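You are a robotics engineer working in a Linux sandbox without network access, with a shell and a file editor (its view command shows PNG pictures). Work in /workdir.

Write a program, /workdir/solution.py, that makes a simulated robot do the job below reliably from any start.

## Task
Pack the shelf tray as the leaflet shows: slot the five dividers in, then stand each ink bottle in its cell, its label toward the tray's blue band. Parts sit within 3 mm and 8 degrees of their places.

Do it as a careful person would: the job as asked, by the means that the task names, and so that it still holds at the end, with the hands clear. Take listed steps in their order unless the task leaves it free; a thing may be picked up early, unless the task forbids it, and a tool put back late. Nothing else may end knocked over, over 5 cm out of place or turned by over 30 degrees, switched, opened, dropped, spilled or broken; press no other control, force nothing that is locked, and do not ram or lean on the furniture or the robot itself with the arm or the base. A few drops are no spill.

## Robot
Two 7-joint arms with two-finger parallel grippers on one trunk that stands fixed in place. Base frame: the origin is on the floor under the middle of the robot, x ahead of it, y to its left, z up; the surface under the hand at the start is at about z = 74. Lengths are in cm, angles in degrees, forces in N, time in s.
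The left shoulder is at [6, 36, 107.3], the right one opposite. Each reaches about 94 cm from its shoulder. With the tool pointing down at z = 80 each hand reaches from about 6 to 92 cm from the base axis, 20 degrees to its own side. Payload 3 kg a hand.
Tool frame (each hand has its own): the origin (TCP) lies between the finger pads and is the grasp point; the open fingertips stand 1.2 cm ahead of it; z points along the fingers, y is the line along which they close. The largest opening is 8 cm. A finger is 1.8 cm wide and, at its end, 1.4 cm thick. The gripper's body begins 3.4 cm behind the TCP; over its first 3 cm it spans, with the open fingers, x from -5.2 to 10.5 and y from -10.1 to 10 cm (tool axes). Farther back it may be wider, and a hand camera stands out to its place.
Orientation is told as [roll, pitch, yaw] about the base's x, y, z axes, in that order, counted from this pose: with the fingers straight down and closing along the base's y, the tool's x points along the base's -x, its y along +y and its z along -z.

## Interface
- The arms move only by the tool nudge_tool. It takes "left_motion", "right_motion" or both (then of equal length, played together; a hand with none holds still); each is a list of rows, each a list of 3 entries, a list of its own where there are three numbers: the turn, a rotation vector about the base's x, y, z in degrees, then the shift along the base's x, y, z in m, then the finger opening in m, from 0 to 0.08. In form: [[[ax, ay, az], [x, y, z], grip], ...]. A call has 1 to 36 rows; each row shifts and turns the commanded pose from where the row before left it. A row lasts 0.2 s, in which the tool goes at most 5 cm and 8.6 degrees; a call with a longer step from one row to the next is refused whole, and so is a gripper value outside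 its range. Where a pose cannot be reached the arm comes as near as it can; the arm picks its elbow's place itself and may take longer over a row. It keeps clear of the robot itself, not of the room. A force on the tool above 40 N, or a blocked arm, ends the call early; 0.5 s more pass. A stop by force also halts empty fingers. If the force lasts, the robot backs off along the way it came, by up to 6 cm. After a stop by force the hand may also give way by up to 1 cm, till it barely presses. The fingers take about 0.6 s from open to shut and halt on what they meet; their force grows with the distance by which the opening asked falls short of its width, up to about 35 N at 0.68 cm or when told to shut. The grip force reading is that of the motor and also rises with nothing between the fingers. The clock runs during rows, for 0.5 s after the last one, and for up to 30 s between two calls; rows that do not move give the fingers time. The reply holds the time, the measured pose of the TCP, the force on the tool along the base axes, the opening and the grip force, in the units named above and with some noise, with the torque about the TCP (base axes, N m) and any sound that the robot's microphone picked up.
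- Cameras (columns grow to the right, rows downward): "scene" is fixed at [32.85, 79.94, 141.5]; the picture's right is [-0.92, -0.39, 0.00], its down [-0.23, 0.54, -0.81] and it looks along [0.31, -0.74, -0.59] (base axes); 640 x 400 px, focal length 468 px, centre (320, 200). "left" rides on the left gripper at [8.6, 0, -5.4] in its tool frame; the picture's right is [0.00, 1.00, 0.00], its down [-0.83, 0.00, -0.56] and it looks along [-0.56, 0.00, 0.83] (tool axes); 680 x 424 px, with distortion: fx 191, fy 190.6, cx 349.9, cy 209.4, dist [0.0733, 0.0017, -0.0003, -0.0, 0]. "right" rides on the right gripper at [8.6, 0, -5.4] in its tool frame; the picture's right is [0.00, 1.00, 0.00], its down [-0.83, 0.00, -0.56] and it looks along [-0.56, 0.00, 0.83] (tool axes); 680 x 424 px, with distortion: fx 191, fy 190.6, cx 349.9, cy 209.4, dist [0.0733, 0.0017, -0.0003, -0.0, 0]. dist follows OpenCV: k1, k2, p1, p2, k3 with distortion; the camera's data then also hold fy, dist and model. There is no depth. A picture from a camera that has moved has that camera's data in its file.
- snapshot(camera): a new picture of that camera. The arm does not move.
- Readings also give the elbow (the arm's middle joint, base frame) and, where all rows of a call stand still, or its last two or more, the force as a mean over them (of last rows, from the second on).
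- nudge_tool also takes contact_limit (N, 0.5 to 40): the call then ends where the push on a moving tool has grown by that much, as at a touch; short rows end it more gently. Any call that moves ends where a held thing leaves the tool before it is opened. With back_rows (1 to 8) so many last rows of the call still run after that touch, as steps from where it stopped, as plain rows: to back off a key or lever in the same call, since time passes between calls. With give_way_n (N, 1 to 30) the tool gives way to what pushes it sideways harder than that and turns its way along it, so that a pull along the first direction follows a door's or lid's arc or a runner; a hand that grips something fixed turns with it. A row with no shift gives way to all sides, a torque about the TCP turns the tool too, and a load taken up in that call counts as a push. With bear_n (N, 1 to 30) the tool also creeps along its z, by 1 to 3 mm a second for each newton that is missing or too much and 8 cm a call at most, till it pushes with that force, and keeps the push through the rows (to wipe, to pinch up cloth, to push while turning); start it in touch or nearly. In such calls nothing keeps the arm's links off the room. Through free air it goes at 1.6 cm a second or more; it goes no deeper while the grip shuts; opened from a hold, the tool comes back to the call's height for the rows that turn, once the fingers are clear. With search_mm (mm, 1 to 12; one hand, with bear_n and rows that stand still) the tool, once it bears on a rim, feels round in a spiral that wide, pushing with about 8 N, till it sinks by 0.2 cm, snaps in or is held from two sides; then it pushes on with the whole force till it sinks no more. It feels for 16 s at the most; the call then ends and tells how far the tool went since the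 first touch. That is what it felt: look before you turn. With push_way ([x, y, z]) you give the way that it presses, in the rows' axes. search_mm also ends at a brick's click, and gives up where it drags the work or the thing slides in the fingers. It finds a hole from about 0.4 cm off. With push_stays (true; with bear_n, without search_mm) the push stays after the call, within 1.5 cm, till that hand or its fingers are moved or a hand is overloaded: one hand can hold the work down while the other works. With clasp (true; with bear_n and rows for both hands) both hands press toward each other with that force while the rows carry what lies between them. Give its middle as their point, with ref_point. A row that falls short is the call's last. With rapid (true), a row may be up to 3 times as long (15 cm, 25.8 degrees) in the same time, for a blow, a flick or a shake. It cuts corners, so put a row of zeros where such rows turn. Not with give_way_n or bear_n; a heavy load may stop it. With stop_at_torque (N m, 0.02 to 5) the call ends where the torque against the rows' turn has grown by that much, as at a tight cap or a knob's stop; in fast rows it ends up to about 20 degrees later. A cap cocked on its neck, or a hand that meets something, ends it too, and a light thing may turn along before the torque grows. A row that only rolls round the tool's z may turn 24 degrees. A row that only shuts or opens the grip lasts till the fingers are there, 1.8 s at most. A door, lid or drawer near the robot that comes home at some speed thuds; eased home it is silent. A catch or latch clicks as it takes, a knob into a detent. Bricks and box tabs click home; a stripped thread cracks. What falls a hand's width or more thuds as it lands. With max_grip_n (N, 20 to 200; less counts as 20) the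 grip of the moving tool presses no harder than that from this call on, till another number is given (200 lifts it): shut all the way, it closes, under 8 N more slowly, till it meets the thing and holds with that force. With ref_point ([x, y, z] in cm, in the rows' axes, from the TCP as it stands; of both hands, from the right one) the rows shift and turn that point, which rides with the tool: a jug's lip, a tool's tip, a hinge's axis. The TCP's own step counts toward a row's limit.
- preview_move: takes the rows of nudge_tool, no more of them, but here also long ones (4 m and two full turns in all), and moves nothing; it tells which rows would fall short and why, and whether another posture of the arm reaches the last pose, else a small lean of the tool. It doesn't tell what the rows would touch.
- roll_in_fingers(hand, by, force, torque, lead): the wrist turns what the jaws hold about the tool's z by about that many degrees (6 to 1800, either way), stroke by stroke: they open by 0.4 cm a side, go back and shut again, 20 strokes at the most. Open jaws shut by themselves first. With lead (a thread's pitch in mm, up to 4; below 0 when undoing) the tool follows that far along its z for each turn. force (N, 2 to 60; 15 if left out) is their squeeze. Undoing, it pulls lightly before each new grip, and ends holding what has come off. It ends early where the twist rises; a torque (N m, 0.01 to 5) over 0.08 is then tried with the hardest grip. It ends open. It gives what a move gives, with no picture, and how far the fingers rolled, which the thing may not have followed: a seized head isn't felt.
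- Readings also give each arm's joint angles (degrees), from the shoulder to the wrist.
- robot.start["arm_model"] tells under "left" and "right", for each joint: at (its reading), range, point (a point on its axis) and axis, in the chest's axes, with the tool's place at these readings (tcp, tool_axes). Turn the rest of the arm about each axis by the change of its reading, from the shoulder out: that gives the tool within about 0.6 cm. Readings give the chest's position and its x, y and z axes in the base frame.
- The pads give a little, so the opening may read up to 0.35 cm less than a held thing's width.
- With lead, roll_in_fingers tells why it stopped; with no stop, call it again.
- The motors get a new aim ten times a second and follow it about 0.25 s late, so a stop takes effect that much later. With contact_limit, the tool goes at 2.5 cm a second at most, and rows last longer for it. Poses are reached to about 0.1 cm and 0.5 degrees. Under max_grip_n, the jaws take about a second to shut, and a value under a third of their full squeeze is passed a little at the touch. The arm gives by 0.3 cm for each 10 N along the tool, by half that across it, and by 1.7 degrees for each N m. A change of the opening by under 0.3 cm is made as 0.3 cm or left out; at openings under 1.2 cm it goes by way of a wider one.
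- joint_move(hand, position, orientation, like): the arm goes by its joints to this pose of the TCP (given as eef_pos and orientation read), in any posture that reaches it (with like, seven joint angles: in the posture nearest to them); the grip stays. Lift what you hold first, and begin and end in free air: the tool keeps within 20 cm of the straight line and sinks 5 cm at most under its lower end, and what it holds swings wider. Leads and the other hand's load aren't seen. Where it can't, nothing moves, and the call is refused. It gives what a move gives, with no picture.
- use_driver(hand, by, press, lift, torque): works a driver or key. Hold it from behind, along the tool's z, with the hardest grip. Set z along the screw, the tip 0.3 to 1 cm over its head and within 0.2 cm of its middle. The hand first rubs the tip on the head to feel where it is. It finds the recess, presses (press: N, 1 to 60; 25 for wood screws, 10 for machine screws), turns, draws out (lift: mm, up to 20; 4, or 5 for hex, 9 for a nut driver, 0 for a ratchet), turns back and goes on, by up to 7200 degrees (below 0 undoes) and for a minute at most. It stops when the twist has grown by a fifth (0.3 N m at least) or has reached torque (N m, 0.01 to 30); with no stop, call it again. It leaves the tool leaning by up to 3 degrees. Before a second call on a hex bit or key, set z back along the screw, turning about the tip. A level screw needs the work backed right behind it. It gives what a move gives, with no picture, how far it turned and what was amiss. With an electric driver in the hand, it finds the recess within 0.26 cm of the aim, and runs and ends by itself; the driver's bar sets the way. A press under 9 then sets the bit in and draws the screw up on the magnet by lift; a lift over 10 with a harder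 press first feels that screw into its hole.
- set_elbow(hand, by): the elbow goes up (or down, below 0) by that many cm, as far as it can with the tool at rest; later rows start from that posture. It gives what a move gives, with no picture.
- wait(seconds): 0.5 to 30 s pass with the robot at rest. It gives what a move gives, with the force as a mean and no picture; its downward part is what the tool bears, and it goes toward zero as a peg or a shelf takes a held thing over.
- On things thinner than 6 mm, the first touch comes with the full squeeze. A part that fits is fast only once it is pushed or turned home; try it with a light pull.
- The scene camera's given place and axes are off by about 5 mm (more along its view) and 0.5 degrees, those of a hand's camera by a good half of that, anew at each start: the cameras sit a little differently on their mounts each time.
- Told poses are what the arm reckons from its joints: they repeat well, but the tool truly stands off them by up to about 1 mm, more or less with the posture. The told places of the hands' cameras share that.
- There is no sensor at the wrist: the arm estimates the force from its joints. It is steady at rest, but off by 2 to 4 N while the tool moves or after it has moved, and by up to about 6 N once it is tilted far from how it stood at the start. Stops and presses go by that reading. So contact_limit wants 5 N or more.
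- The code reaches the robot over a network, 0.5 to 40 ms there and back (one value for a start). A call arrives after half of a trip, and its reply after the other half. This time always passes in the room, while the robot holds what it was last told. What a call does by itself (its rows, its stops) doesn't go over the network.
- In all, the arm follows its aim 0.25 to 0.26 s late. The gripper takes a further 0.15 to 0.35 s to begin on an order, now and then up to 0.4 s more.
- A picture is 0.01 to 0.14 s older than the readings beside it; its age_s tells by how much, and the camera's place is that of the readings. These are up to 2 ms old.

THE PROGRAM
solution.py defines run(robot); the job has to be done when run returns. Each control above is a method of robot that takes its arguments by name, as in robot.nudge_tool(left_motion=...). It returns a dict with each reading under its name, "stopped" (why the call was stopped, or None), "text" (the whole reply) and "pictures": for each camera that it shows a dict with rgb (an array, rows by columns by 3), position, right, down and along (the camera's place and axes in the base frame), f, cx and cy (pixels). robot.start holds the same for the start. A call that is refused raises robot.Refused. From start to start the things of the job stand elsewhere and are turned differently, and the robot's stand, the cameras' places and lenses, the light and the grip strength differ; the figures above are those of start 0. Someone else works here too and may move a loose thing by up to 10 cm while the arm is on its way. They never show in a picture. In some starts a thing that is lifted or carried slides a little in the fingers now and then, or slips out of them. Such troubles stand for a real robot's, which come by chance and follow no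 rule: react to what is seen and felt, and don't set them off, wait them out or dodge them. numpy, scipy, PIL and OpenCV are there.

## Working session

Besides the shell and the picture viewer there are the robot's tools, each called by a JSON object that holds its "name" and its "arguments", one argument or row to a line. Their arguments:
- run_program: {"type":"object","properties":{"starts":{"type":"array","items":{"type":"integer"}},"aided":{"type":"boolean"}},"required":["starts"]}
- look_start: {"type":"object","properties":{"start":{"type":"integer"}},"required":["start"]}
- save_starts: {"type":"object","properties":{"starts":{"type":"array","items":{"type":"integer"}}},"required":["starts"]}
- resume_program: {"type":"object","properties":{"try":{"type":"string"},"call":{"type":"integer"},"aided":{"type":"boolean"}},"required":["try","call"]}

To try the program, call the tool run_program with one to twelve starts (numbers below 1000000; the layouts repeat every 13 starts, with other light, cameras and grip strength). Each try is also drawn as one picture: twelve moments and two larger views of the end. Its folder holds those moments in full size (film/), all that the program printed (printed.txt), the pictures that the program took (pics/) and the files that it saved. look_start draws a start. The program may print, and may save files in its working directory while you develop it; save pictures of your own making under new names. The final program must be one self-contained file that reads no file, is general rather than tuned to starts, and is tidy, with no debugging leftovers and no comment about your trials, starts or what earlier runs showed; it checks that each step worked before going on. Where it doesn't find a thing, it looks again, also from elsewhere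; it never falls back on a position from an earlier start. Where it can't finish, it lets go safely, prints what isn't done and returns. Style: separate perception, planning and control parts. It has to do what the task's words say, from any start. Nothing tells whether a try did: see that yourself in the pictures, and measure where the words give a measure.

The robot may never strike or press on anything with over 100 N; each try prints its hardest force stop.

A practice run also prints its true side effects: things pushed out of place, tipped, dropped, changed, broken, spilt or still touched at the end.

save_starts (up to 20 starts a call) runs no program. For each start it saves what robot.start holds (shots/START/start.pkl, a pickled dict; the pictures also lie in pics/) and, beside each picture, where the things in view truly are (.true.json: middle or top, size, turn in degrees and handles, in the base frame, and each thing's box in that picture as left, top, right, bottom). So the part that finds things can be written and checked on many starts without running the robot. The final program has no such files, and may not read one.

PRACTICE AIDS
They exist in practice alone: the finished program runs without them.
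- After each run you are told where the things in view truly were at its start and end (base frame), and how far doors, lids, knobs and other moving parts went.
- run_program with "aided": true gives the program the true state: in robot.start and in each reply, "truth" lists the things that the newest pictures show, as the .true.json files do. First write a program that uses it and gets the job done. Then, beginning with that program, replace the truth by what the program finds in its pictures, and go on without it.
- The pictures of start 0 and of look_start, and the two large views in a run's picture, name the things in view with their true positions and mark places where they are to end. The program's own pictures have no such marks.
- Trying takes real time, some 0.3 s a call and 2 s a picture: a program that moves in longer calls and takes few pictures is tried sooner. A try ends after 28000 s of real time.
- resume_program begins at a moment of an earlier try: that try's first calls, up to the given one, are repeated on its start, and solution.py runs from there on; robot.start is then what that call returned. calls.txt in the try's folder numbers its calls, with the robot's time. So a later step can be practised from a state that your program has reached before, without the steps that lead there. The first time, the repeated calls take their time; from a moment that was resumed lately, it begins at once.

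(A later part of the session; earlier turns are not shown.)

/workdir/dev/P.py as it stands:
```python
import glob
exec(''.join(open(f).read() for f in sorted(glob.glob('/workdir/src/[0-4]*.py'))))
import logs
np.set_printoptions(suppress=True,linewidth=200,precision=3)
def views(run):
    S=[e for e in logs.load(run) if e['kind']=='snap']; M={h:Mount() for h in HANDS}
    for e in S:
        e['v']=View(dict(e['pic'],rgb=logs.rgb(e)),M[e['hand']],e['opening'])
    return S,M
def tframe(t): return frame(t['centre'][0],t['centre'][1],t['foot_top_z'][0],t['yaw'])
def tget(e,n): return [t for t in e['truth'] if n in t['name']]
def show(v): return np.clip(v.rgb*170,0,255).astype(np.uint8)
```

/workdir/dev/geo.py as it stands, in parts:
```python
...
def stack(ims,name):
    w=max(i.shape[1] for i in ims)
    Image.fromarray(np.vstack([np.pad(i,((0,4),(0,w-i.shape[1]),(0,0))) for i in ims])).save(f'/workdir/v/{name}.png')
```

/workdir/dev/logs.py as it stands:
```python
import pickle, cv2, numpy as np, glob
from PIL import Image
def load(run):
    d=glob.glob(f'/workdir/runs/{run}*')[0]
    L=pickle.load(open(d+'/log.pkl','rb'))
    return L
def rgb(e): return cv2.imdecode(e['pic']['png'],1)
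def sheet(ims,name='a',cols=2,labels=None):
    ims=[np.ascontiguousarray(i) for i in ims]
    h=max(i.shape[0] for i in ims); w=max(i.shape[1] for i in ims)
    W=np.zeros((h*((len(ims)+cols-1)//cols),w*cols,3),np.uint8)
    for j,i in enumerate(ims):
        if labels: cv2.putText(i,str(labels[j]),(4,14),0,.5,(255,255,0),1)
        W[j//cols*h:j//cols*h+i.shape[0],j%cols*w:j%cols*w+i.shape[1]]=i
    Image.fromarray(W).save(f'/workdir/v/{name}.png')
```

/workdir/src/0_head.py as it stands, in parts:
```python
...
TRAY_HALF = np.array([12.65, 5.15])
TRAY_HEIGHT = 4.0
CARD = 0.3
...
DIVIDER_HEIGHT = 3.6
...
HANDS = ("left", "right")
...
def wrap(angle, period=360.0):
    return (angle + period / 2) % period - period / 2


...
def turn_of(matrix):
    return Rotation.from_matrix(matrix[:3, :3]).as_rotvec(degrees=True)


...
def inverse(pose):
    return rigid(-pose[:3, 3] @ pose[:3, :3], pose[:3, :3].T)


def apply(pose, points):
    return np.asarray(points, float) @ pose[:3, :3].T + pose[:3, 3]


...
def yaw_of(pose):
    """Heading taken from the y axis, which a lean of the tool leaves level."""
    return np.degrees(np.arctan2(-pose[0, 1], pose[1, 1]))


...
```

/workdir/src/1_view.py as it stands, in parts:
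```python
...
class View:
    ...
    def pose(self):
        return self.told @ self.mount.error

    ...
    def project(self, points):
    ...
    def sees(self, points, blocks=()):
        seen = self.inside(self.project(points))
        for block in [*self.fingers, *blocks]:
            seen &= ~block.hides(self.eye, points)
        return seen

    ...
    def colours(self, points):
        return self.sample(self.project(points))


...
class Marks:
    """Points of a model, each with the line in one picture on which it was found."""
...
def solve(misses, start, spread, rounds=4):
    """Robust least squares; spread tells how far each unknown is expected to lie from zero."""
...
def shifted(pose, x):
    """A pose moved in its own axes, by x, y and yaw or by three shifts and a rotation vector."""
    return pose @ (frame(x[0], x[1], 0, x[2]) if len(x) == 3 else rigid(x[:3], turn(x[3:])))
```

View /workdir/v/a.png

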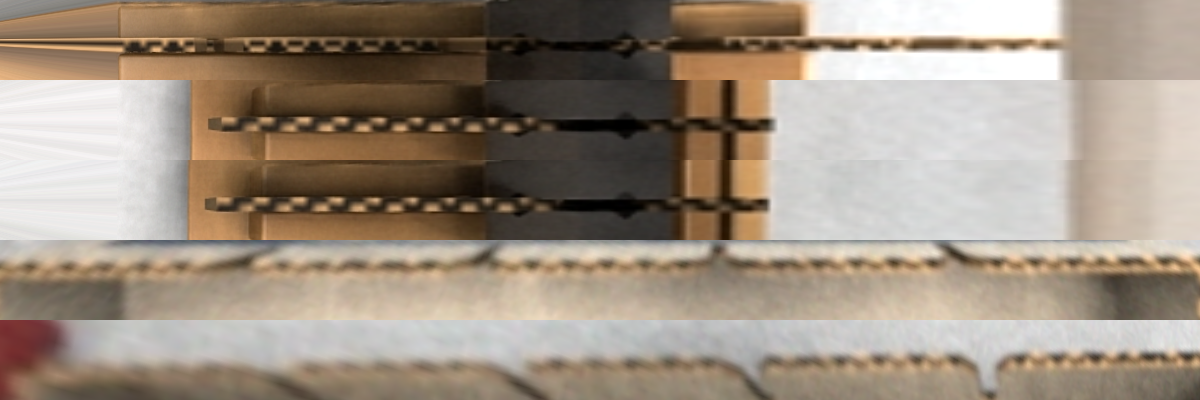

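```bash
cd /workdir/src; cat > 2_card.py <<'E'

# ======================================================================================
# Perception: the tray and the dividers, by the flutes that show on their cut edges
# ======================================================================================

FLUTE_PITCH = 0.72


def strips_along(a, b, pieces):
    """Straight pieces of a cut edge, as rows of middle and half-length vector."""
    a, b = np.array(a, float), np.array(b, float)
    return [(a + (b - a) * (k + 0.5) / pieces, (b - a) / pieces / 2 * 0.86) for k in range(pieces)]


def rim_strips():
    x, y = TRAY_HALF - CARD / 2
    return np.array([strip for side in (-1, 1) for strip in
                     strips_along((-x, side * y, TRAY_HEIGHT), (x, side * y, TRAY_HEIGHT), 5)
                     + strips_along((side * x, -y, TRAY_HEIGHT), (side * x, y, TRAY_HEIGHT), 2)])


def top_strips(long):
    x = 12.5 if long else 5.0
    return np.array(strips_along((-x, 0, DIVIDER_HEIGHT), (x, 0, DIVIDER_HEIGHT), 5 if long else 2))


def moved_strips(pose, strips):
    return np.stack([apply(pose, strips[:, 0]), strips[:, 1] @ pose[:3, :3].T], 1)


def flute_marks(view, pose, strips, search, blocks=()):
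    """Finds each strip's chequered pattern sideways of its place. Also tells which strips should show."""
    along = np.linspace(-1, 1, 49)
    aside = np.arange(-search - 0.3, search + 0.301, 0.04)
    length = np.linalg.norm(strips[:, 1], axis=1)
    normal = np.cross([0, 0, 1], strips[:, 1]) / length[:, None]
    line = strips[:, None, 0] + along[None, :, None] * strips[:, None, 1]
    seen = view.sees(apply(pose, line) + [0, 0, 0.05], blocks)
    patch = view.colours(apply(pose, line[:, None] + aside[None, :, None, None] * normal[:, None, None]))
    red = patch[..., 0]
    contrast = (red[:, 4:] - red[:, :-4]) / (red.mean(1, keepdims=True).mean(2, keepdims=True) + 0.15)
    weight = ndimage.gaussian_filter1d(seen * 1.0, 2, axis=1, mode="constant") * seen
    weight /= weight.sum(1, keepdims=True) + 1e-9
    contrast -= (contrast * weight[:, None]).sum(2, keepdims=True)

    def amplitude(pitch):
        wave = np.exp(2j * np.pi * along * length[:, None] / pitch) * weight
        return np.abs((contrast * wave[:, None]).sum(2))

    strength = amplitude(FLUTE_PITCH)
    clutter = (amplitude(FLUTE_PITCH * 1.6) + amplitude(FLUTE_PITCH * 0.7)) / 2
    strength = ndimage.gaussian_filter1d(strength ** 2, 1.5, axis=1) ** 0.5
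    rows = np.arange(len(strips))
    best = strength[:, 4:-4].argmax(1) + 4
    low, peak, high = (strength[rows, best + k] for k in (-1, 0, 1))
    offset = aside[best + 2] + 0.04 * np.clip((high - low) / (2 * (2 * peak - low - high) + 1e-9), -1, 1)
    middle = (line * weight[..., None]).sum(1)
    found_at = apply(pose, middle + offset[:, None] * normal)
    pixels = view.project(found_at)
    way = view.project(found_at + 0.1 * (strips[:, 1] / length[:, None]) @ pose[:3, :3].T) - pixels
    normals = way[:, ::-1] * [1, -1] / (np.linalg.norm(way, axis=1, keepdims=True) + 1e-9)
    across = np.abs(((view.project(found_at + 0.1 * normal @ pose[:3, :3].T) - pixels) * normals).sum(1))
    expected = (seen.mean(1) > 0.55) & (np.minimum(across, np.linalg.norm(way, axis=1)) > 0.55)
    clutter = ndimage.uniform_filter1d(clutter, 7, axis=1)[rows, best]
    found = (seen.mean(1) > 0.55) & (peak > 0.008) & (peak > 2.5 * clutter) & (peak >= np.maximum(low, high))
    sigma = 0.12 + 0.6 * clutter / (peak + 1e-9) + 0.01 * across * 10
    marks = Marks(view, middle[found], pixels[found], normals[found], sigma[found])
    return marks, found, expected


def fit_strips(views, pose, strips, blocks=(), searches=(0.8, 0.3), spread=(1.0, 1.0, 5.0)):
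    """Slides a thing on the table until its cut edges lie on the flutes that the views show.

    Returns the pose, the share of the strips in sight that agree with it, and its uncertainty."""
    x = np.zeros(3)
    for search in searches:
        hits = [flute_marks(view, shifted(pose, x), strips, search, blocks) for view in views]

        def misses(x):
            return np.concatenate([marks.misses(shifted(pose, x)) for marks, _, _ in hits])

        x, doubt = solve(misses, x, spread, rounds=6)
    agree = (np.abs(misses(x)) < 5).sum()
    return shifted(pose, x), agree / max(2, sum((found | expected).sum() for _, found, expected in hits)), doubt


def calibrate(views, pose, strips, blocks=()):
    """Finds the error of one camera's mount from views of the tray taken with the hand turned."""
    mount = views[0].mount
    x = np.zeros(9)

    def misses(x):
        mount.error = shifted(np.eye(4), x[3:])
        return np.concatenate([marks.misses(shifted(pose, x[:3])) for marks in hits])

    for search in (1.0, 0.5, 0.25):
        mount.error = shifted(np.eye(4), x[3:])
        hits = [flute_marks(view, shifted(pose, x[:3]), strips, search, blocks)[0] for view in views]
        x, doubt = solve(misses, x, (1, 1, 3, 0.3, 0.3, 0.3, 0.3, 0.3, 0.3), rounds=6)
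    return shifted(pose, x[:3]), misses(x), doubt[3:]

E
cd ../dev; cat > t2.py <<'E'
from P import *
import P,sys
for run in ['005','006_start3','006_start4','006_start8','006_start12']:
    S,M=views(run)
    T=tframe(tget(S[0],'tray')[0])
    for h in HANDS:
        V=[e['v'] for e in S[:16] if e['tag']=='calib' and e['hand']==h]
        p,r,d=calibrate(V,T,rim_strips())
        E=M[h].error
        print(run,h,len(r),'rms %.2f'%np.sqrt(np.mean(r**2)),'max %.1f'%abs(r).max(),'tray',(inverse(T)@p)[:2,3],'%.2f'%wrap(yaw_of(p)-yaw_of(T)),'mount',E[:3,3],turn_of(E),'sd',d)
        for v in V:
            q,f,dd=fit_strips([v],p,rim_strips()); print('      ',(inverse(p)@q)[:2,3],'%.2f %.2f'%(wrap(yaw_of(p)-yaw_of(q)),f),dd)
E
time python3 t2.py
```

```text
005 left 40 rms 1.42 max 5.7 tray [-0.064  0.051] -0.32 mount [ 0.114  0.047 -0.413] [ 0.052 -0.003 -0.027] sd [0.057 0.037 0.012 0.098 0.185 0.253]
       [0.001 0.012] -0.10 0.93 [0.013 0.014 0.108]
       [ 0.001 -0.006] 0.02 0.93 [0.013 0.01  0.081]
       [-0.004  0.002] 0.04 0.86 [0.014 0.011 0.085]
005 right 34 rms 2.48 max 6.9 tray [-0.203 -0.065] 0.18 mount [ 0.209  0.229 -0.03 ] [-0.013  0.183  0.09 ] sd [0.059 0.042 0.016 0.122 0.193 0.255]
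       [-0.003 -0.008] 0.08 0.77 [0.018 0.015 0.122]
       [-0.004 -0.002] -0.01 0.85 [0.015 0.011 0.082]
       [-0.003 -0.012] -0.14 0.83 [0.018 0.015 0.125]
006_start3 left 40 rms 1.97 max 5.6 tray [-0.046 -0.019] -0.02 mount [-0.042  0.063  0.114] [-0.181  0.131  0.095] sd [0.058 0.036 0.013 0.098 0.192 0.253]
       [0.005 0.   ] 0.03 0.92 [0.017 0.012 0.094]
       [-0.002 -0.004] -0.02 1.00 [0.014 0.01  0.081]
       [-0.003  0.003] 0.02 0.92 [0.017 0.011 0.09 ]
006_start3 right 37 rms 2.03 max 5.3 tray [0.033 0.014] 0.01 mount [0.267 0.052 0.023] [-0.172  0.056 -0.006] sd [0.058 0.043 0.015 0.115 0.192 0.253]
       [-0.017 -0.001] 0.05 1.00 [0.017 0.013 0.1  ]
       [0.021 0.005] 0.14 0.92 [0.016 0.015 0.102]
       [-0.006  0.01 ] 0.02 0.92 [0.019 0.014 0.107]
006_start4 left 38 rms 1.43 max 5.8 tray [ 0.064 -0.021] -0.22 mount [0.309 0.092 0.157] [-0.482  0.141  0.036] sd [0.054 0.038 0.012 0.105 0.185 0.252]
       [0.001 0.004] 0.03 0.85 [0.016 0.012 0.094]
       [ 0.002 -0.005] -0.01 1.00 [0.014 0.01  0.079]
       [-0.009  0.002] -0.04 0.85 [0.017 0.011 0.088]
006_start4 right 38 rms 1.61 max 7.1 tray [0.018 0.081] -0.08 mount [-0.047  0.229 -0.677] [-0.301 -0.307 -0.191] sd [0.06  0.043 0.015 0.115 0.191 0.255]
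       [-0.002  0.013] 0.10 0.86 [0.014 0.013 0.101]
       [ 0.014 -0.008] -0.08 0.92 [0.014 0.011 0.102]
       [-0.022 -0.001] 0.01 1.00 [0.019 0.011 0.092]
006_start8 left 38 rms 1.44 max 5.0 tray [-0.059 -0.007] -0.25 mount [-0.155  0.252 -0.125] [-0.235  0.119  0.114] sd [0.057 0.039 0.013 0.106 0.19  0.252]
       [-0.001  0.003] -0.15 1.00 [0.013 0.011 0.09 ]
       [ 0.008 -0.043] 0.45 0.93 [0.014 0.012 0.084]
       [0.003 0.004] 0.09 0.92 [0.018 0.012 0.097]
006_start8 right 39 rms 2.27 max 6.7 tray [0.05  0.002] -0.32 mount [-0.111  0.328 -0.301] [-0.206 -0.162 -0.096] sd [0.058 0.044 0.014 0.132 0.183 0.252]
       [ 0.001 -0.002] 0.02 0.86 [0.016 0.012 0.089]
       [-0.195  0.021] 0.14 0.92 [0.052 0.011 0.092]
       [ 0.002 -0.001] 0.06 1.00 [0.016 0.011 0.087]
006_start12 left 37 rms 0.82 max 2.1 tray [0.05  0.086] -0.24 mount [ 0.045  0.072 -0.541] [-0.104 -0.043 -0.052] sd [0.058 0.042 0.013 0.121 0.183 0.251]
       [ 0.006 -0.011] -0.08 0.93 [0.015 0.011 0.081]
       [-0.02   0.012] 0.14 0.82 [0.018 0.011 0.097]
       [0.021 0.003] -0.03 0.93 [0.016 0.011 0.086]
006_start12 right 39 rms 2.14 max 5.7 tray [-0.021  0.03 ] -0.35 mount [0.078 0.02  0.188] [-0.196  0.325  0.201] sd [0.063 0.036 0.014 0.093 0.205 0.259]
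       [0.008 0.024] 0.19 0.85 [0.017 0.012 0.095]
       [ 0.009 -0.022] -0.33 0.93 [0.016 0.011 0.09 ]
       [-0.068 -0.001] 0.12 1.00 [0.06  0.01  0.084]
real	0m7.369s
user	0m6.607s
sys	0m0.900s
```

```bash
cd /workdir/dev; cat > t3.py <<'E'
from P import *
S,M=views('006_start8'); T=tframe(tget(S[0],'tray')[0]); h='right'
V=[e['v'] for e in S[:16] if e['tag']=='calib' and e['hand']==h]
p,r,d=calibrate(V,T,rim_strips()); st=rim_strips(); ims=[]
for v in V:
  row=[]
  for s in st:
    al=np.linspace(-1,1,98); asd=np.arange(-.6,.6,.02); n=np.cross([0,0,1],s[1]); n/=np.linalg.norm(n)
    pts=s[0]+al[None,:,None]*s[1]+asd[:,None,None]*n
    c=v.colours(apply(p,pts)); I=c[...,0]; I=I-I.mean(1,keepdims=True); w=np.exp(2j*np.pi*al*np.linalg.norm(s[1])/.72)*np.hanning(98)
    C=I@w; A=np.abs(C); B=np.abs(np.roll(C,4)-np.roll(C,-4))
    im=np.clip(c*200,0,255).astype(np.uint8); im=np.repeat(im,2,0); im=np.hstack([im,np.zeros((120,100,3),np.uint8)]); im[60,::4]=(0,255,255)
    for k in range(60): im[2*k:2*k+2,98+int(min(99,A[k]*25))]=(255,255,255); im[2*k:2*k+2,98+int(min(99,B[k]*25))]=(255,0,0)
    ims.append(im)
logs.sheet(ims,cols=7)
E
python3 t3.py
```

```text
(no output)
```

View /workdir/v/a.png

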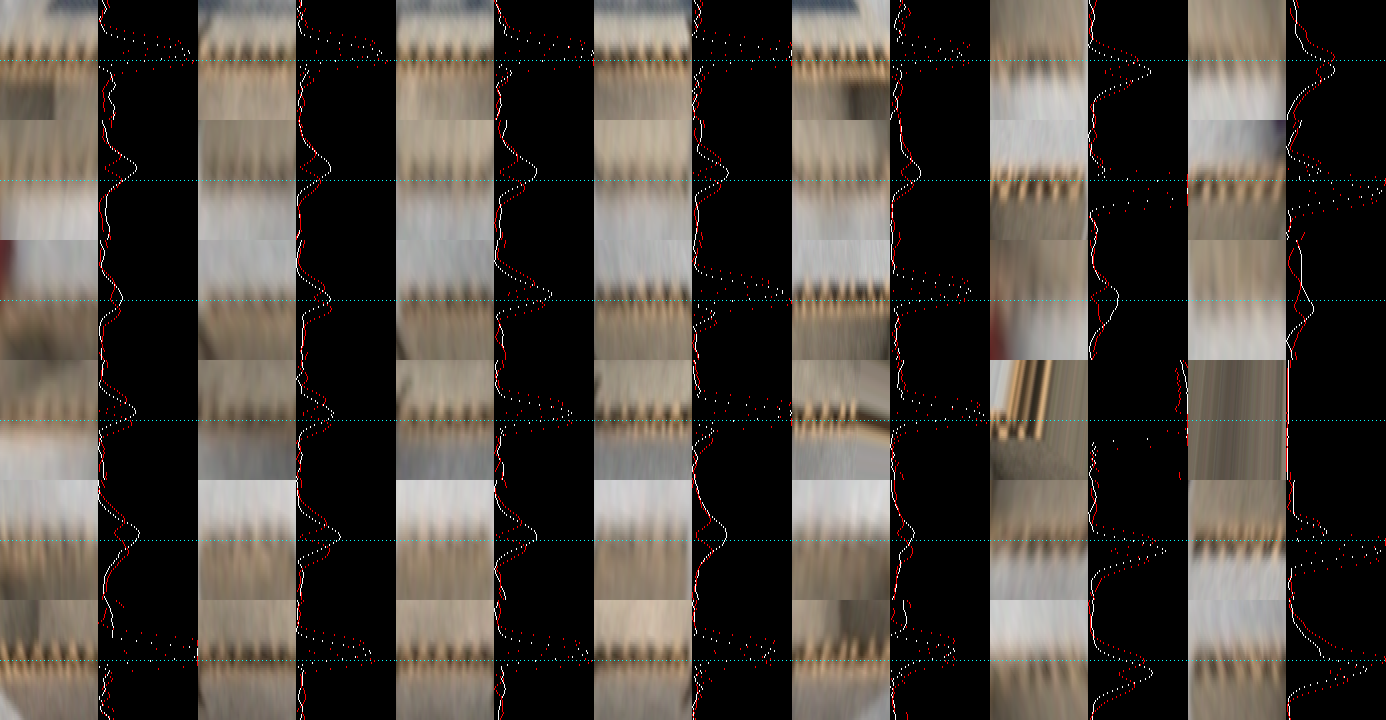

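```bash
cd /workdir && ls && ls src dev runs && cat src/0_head.py
```

```text
dev
lay.py
pics
runs
shots
solution.py
src
start0
v
dev:
P.py
aided1.py
base.py
e1.py
g1.py
g2.py
g3.py
geo.py
logs.py
reach.py
t1.py
t2.py
t3.py

runs:
002_start10
003_start0
004_start0
005_start0
006_start12
006_start3
006_start4
006_start8

src:
0_head.py
1_view.py
2_card.py
"""Packs the shelf tray: five dividers into their slots, then ten ink bottles into their cells.

Lengths are in cm and angles in degrees; frames are 4 x 4 matrices in the robot's base frame.
The file has four parts: perception, planning, control, and the job that ties them together.
"""
from dataclasses import dataclass, field

import cv2
import numpy as np
from scipy import ndimage
from scipy.spatial.transform import Rotation

# ======================================================================================
# The parts and the robot
# ======================================================================================

TABLE_Z = 74.0

# Tray frame: origin under the middle of the tray, x along it, the blue band on the -y wall.
TRAY_HALF = np.array([12.65, 5.15])
TRAY_HEIGHT = 4.0
CARD = 0.3
SLOTS_X = (-7.5, -2.5, 2.5, 7.5)
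COLUMNS_X = (-10.0, -5.0, 0.0, 5.0, 10.0)
ROWS_Y = (2.5, -2.5)                # the leaflet fills the back row first
COLOURS = ("red", "orange", "green", "blue", "purple")

# Divider frame: origin in the middle of the foot, x along the card.
DIVIDER_HEIGHT = 3.6
LONG_HALF, SHORT_HALF = 13.2, 5.7
EAR_LENGTH, EAR_HEIGHT = 1.0, 1.8

# Bottle frame: origin in the middle of the foot, the label on the -y face.
BOTTLE_HALF = 2.2
SHOULDER_HEIGHT = 5.8
BOTTLE_HEIGHT = 7.8
CAP_RADIUS = 1.4

HANDS = ("left", "right")
SHOULDER = {"left": np.array([6.0, 36.0, 107.3]), "right": np.array([6.0, -36.0, 107.3])}
TWIST_RANGE = {"left": (-209.0, 119.0), "right": (-119.0, 209.0)}
WRIST_BEHIND, WRIST_ASIDE = 20.7, 8.8
FULL_REACH = 70.8
TOOL_DOWN = np.diag([-1.0, 1.0, -1.0])


# ======================================================================================
# Geometry
# ======================================================================================

def wrap(angle, period=360.0):
    return (angle + period / 2) % period - period / 2


def turn(rotvec):
    return Rotation.from_rotvec(rotvec, degrees=True).as_matrix()


def turn_of(matrix):
    return Rotation.from_matrix(matrix[:3, :3]).as_rotvec(degrees=True)


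def rigid(position, rotation):
    out = np.eye(4)
    out[:3, :3], out[:3, 3] = rotation, position
    return out


def frame(x=0.0, y=0.0, z=0.0, yaw=0.0):
    c, s = np.cos(np.radians(yaw)), np.sin(np.radians(yaw))
    return np.array([[c, -s, 0, x], [s, c, 0, y], [0, 0, 1, z], [0, 0, 0, 1.0]])


def tool_frame(position, yaw, tilt=0.0):
    """The tool pointing down, heading at yaw, its fingers leaning ahead by tilt."""
    return rigid(position, frame(yaw=yaw)[:3, :3] @ turn([0, -tilt, 0]) @ TOOL_DOWN)


def inverse(pose):
    return rigid(-pose[:3, 3] @ pose[:3, :3], pose[:3, :3].T)


def apply(pose, points):
    return np.asarray(points, float) @ pose[:3, :3].T + pose[:3, 3]


def raised(pose, height):
    return frame(z=height) @ pose


def yaw_of(pose):
    """Heading taken from the y axis, which a lean of the tool leaves level."""
    return np.degrees(np.arctan2(-pose[0, 1], pose[1, 1]))


def gap(a, b):
    """Distance and angle between two frames."""
    return np.linalg.norm(a[:3, 3] - b[:3, 3]), np.linalg.norm(turn_of(inverse(a) @ b))


def grid(*axes):
    return np.stack(np.meshgrid(*axes, indexing="ij"), -1).reshape(-1, len(axes))


def span(low, high, step):
    return np.linspace(low, high, max(2, int(np.ceil((high - low) / step)) + 1))
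```

```bash
cd /workdir && cat src/1_view.py && cat src/2_card.py
```

```text
# ======================================================================================
# Perception: pictures
# ======================================================================================

CAMERA_MOUNT = rigid([8.6, 0.0, -5.4], np.array([[0, 1, 0], [-0.827, 0, -0.5622], [-0.5622, 0, 0.827]]).T)
LAST_CLEAR_ROW = 362        # below it a hand's camera sees the gripper's body
HUES = {"red": 358.0, "orange": 23.0, "green": 143.0, "blue": 222.0, "purple": 276.0}


@dataclass
class Block:
    """A box with rounded upright edges; half is measured to the outside."""
    pose: np.ndarray
    half: tuple
    radius: float = 0.0

    def hides(self, eye, points):
        """Whether the block lies between the eye and each point."""
        back = inverse(self.pose)
        start = apply(back, eye)
        way = apply(back, points) - start
        way = np.where(np.abs(way) < 1e-9, 1e-9, way)
        half = np.array(self.half)
        a, b = (-half - start) / way, (half - start) / way
        enter, leave = np.minimum(a, b).max(-1), np.maximum(a, b).min(-1)
        return (enter < leave) & (enter < 1) & (leave > 0)

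    def distance(self, points):
        q = np.abs(apply(inverse(self.pose), points)) - self.half
        side = q[..., :2] + self.radius
        flat = np.linalg.norm(np.maximum(side, 0), axis=-1) + np.minimum(side.max(-1), 0) - self.radius
        both = np.stack([flat, q[..., 2]], -1)
        return np.linalg.norm(np.maximum(both, 0), axis=-1) + np.minimum(both.max(-1), 0)


def finger_blocks(tool, opening):
    blocks = []
    for side in (-1, 1):
        blocks.append(Block(tool @ frame(0, side * (opening / 2 + 0.7), 0.1), (1.05, 0.85, 1.25)))
        blocks.append(Block(tool @ frame(0, side * (opening / 2 + 1.6), -2.3), (1.25, 1.3, 1.3)))
    return blocks


class Mount:
    """How far a hand's camera truly sits from where it is told to be."""

    def __init__(self):
        self.error = np.eye(4)


class View:
    """One picture of a hand's camera, balanced so that the table top is neutral and of brightness 1."""

    def __init__(self, picture, mount, opening):
        u, _, v = np.linalg.svd(np.array([picture[k] for k in ("right", "down", "along")], float).T)
        self.told = rigid(picture["position"], u @ v)
        self.tool = self.told @ inverse(CAMERA_MOUNT)
        self.mount = mount
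        self.focal = np.array([picture["f"], picture.get("fy", picture["f"])], float)
        self.centre = np.array([picture["cx"], picture["cy"]], float)
        self.lens = np.array(picture.get("dist", np.zeros(5)), float)
        self.rgb = self._balanced(np.asarray(picture["rgb"], np.float32))
        self.fingers = finger_blocks(self.tool, opening)

    @staticmethod
    def _balanced(rgb):
        pixels = rgb[:LAST_CLEAR_ROW:4, ::4].reshape(-1, 3) + 1
        light = pixels.mean(1)
        grey = (np.ptp(pixels, axis=1) < 0.3 * light) & (light > 0.3 * np.percentile(light, 90))
        pixels = pixels[grey] if grey.sum() > 100 else pixels
        warmth = pixels[:, 0] / pixels[:, 2]
        return rgb / np.median(pixels[warmth <= np.percentile(warmth, 60)], axis=0)

    @property
    def pose(self):
        return self.told @ self.mount.error

    @property
    def eye(self):
        return self.pose[:3, 3]

    def project(self, points):
        q = apply(inverse(self.pose), points)
        depth = np.maximum(q[..., 2], 1e-3 + 0.2 * np.hypot(q[..., 0], q[..., 1]))
        x, y = q[..., 0] / depth, q[..., 1] / depth
        k1, k2, p1, p2, k3 = self.lens
        r = x * x + y * y
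        grow = 1 + r * (k1 + r * (k2 + r * k3))
        bent = (x * grow + 2 * p1 * x * y + p2 * (r + 2 * x * x), y * grow + p1 * (r + 2 * y * y) + 2 * p2 * x * y)
        return np.stack(bent, -1) * self.focal + self.centre

    def inside(self, pixels, margin=3):
        u, v = pixels[..., 0], pixels[..., 1]
        return (u > margin) & (u < self.rgb.shape[1] - 1 - margin) & (v > margin) & (v < LAST_CLEAR_ROW)

    def sees(self, points, blocks=()):
        seen = self.inside(self.project(points))
        for block in [*self.fingers, *blocks]:
            seen &= ~block.hides(self.eye, points)
        return seen

    def sample(self, pixels, image=None):
        """Values of the picture, or of a map made from it, at an array of pixels."""
        image = self.rgb if image is None else image
        flat = pixels.reshape(-1, 2).astype(np.float32)
        padded = np.resize(flat, (-(-len(flat) // 256), 256, 2))
        values = cv2.remap(image, padded, None, cv2.INTER_LINEAR, borderMode=cv2.BORDER_REPLICATE)
        return values.reshape(-1, *image.shape[2:])[:len(flat)].reshape(pixels.shape[:-1] + image.shape[2:])

    def colours(self, points):
        return self.sample(self.project(points))


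def hue_of(rgb):
    """Hue in degrees and saturation of an array of colours."""
    hsv = cv2.cvtColor(np.ascontiguousarray(rgb, np.float32).reshape(1, -1, 3), cv2.COLOR_RGB2HSV)
    return hsv[0, :, 0].reshape(rgb.shape[:-1]), hsv[0, :, 1].reshape(rgb.shape[:-1])


def ramp(value, low, high):
    return np.clip((value - low) / (high - low), 0, 1)


@dataclass
class Marks:
    """Points of a model, each with the line in one picture on which it was found."""
    view: View
    points: np.ndarray
    pixels: np.ndarray
    normals: np.ndarray
    sigma: np.ndarray

    def misses(self, pose):
        return ((self.view.project(apply(pose, self.points)) - self.pixels) * self.normals).sum(1) / self.sigma


def solve(misses, start, spread, rounds=4):
    """Robust least squares; spread tells how far each unknown is expected to lie from zero."""
    x, spread = np.array(start, float), np.asarray(spread, float)
    for _ in range(rounds):
        r = misses(x)
        slope = np.stack([(misses(x + step) - r) / 1e-3 for step in 1e-3 * np.eye(len(x))], 1)
        weight = 1 / (1 + (r / 2.5) ** 2)
        normal = slope.T @ (slope * weight[:, None]) + np.diag(spread ** -2.0)
        x -= np.linalg.solve(normal, slope.T @ (weight * r) + x / spread ** 2)
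    return x, np.sqrt(np.diag(np.linalg.inv(normal)))


def shifted(pose, x):
    """A pose moved in its own axes, by x, y and yaw or by three shifts and a rotation vector."""
    return pose @ (frame(x[0], x[1], 0, x[2]) if len(x) == 3 else rigid(x[:3], turn(x[3:])))


# ======================================================================================
# Perception: the tray and the dividers, by the flutes that show on their cut edges
# ======================================================================================

FLUTE_PITCH = 0.72


def strips_along(a, b, pieces):
    """Straight pieces of a cut edge, as rows of middle and half-length vector."""
    a, b = np.array(a, float), np.array(b, float)
    return [(a + (b - a) * (k + 0.5) / pieces, (b - a) / pieces / 2 * 0.86) for k in range(pieces)]


def rim_strips():
    x, y = TRAY_HALF - CARD / 2
    return np.array([strip for side in (-1, 1) for strip in
                     strips_along((-x, side * y, TRAY_HEIGHT), (x, side * y, TRAY_HEIGHT), 5)
                     + strips_along((side * x, -y, TRAY_HEIGHT), (side * x, y, TRAY_HEIGHT), 2)])


def top_strips(long):
    x = 12.5 if long else 5.0
    return np.array(strips_along((-x, 0, DIVIDER_HEIGHT), (x, 0, DIVIDER_HEIGHT), 5 if long else 2))


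def moved_strips(pose, strips):
    return np.stack([apply(pose, strips[:, 0]), strips[:, 1] @ pose[:3, :3].T], 1)


def flute_marks(view, pose, strips, search, blocks=()):
    """Finds each strip's chequered pattern sideways of its place. Also tells which strips should show."""
    along = np.linspace(-1, 1, 49)
    aside = np.arange(-search - 0.3, search + 0.301, 0.04)
    length = np.linalg.norm(strips[:, 1], axis=1)
    normal = np.cross([0, 0, 1], strips[:, 1]) / length[:, None]
    line = strips[:, None, 0] + along[None, :, None] * strips[:, None, 1]
    seen = view.sees(apply(pose, line) + [0, 0, 0.05], blocks)
    patch = view.colours(apply(pose, line[:, None] + aside[None, :, None, None] * normal[:, None, None]))
    red = patch[..., 0]
    contrast = (red[:, 4:] - red[:, :-4]) / (red.mean(1, keepdims=True).mean(2, keepdims=True) + 0.15)
    weight = ndimage.gaussian_filter1d(seen * 1.0, 2, axis=1, mode="constant") * seen
    weight /= weight.sum(1, keepdims=True) + 1e-9
    contrast -= (contrast * weight[:, None]).sum(2, keepdims=True)

    def amplitude(pitch):
        wave = np.exp(2j * np.pi * along * length[:, None] / pitch) * weight
        return np.abs((contrast * wave[:, None]).sum(2))

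    strength = amplitude(FLUTE_PITCH)
    clutter = (amplitude(FLUTE_PITCH * 1.6) + amplitude(FLUTE_PITCH * 0.7)) / 2
    strength = ndimage.gaussian_filter1d(strength ** 2, 1.5, axis=1) ** 0.5
    rows = np.arange(len(strips))
    best = strength[:, 4:-4].argmax(1) + 4
    low, peak, high = (strength[rows, best + k] for k in (-1, 0, 1))
    offset = aside[best + 2] + 0.04 * np.clip((high - low) / (2 * (2 * peak - low - high) + 1e-9), -1, 1)
    middle = (line * weight[..., None]).sum(1)
    found_at = apply(pose, middle + offset[:, None] * normal)
    pixels = view.project(found_at)
    way = view.project(found_at + 0.1 * (strips[:, 1] / length[:, None]) @ pose[:3, :3].T) - pixels
    normals = way[:, ::-1] * [1, -1] / (np.linalg.norm(way, axis=1, keepdims=True) + 1e-9)
    across = np.abs(((view.project(found_at + 0.1 * normal @ pose[:3, :3].T) - pixels) * normals).sum(1))
    expected = (seen.mean(1) > 0.55) & (np.minimum(across, np.linalg.norm(way, axis=1)) > 0.55)
    clutter = ndimage.uniform_filter1d(clutter, 7, axis=1)[rows, best]
    found = (seen.mean(1) > 0.55) & (peak > 0.008) & (peak > 2.5 * clutter) & (peak >= np.maximum(low, high))
    sigma = 0.12 + 0.6 * clutter / (peak + 1e-9) + 0.01 * across * 10
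    marks = Marks(view, middle[found], pixels[found], normals[found], sigma[found])
    return marks, found, expected


def fit_strips(views, pose, strips, blocks=(), searches=(0.8, 0.3), spread=(1.0, 1.0, 5.0)):
    """Slides a thing on the table until its cut edges lie on the flutes that the views show.

    Returns the pose, the share of the strips in sight that agree with it, and its uncertainty."""
    x = np.zeros(3)
    for search in searches:
        hits = [flute_marks(view, shifted(pose, x), strips, search, blocks) for view in views]

        def misses(x):
            return np.concatenate([marks.misses(shifted(pose, x)) for marks, _, _ in hits])

        x, doubt = solve(misses, x, spread, rounds=6)
    agree = (np.abs(misses(x)) < 5).sum()
    return shifted(pose, x), agree / max(2, sum((found | expected).sum() for _, found, expected in hits)), doubt


def calibrate(views, pose, strips, blocks=()):
    """Finds the error of one camera's mount from views of the tray taken with the hand turned."""
    mount = views[0].mount
    x = np.zeros(9)

    def misses(x):
        mount.error = shifted(np.eye(4), x[3:])
        return np.concatenate([marks.misses(shifted(pose, x[:3])) for marks in hits])

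    for search in (1.0, 0.5, 0.25):
        mount.error = shifted(np.eye(4), x[3:])
        hits = [flute_marks(view, shifted(pose, x[:3]), strips, search, blocks)[0] for view in views]
        x, doubt = solve(misses, x, (1, 1, 3, 0.3, 0.3, 0.3, 0.3, 0.3, 0.3), rounds=6)
    return shifted(pose, x[:3]), misses(x), doubt[3:]
```

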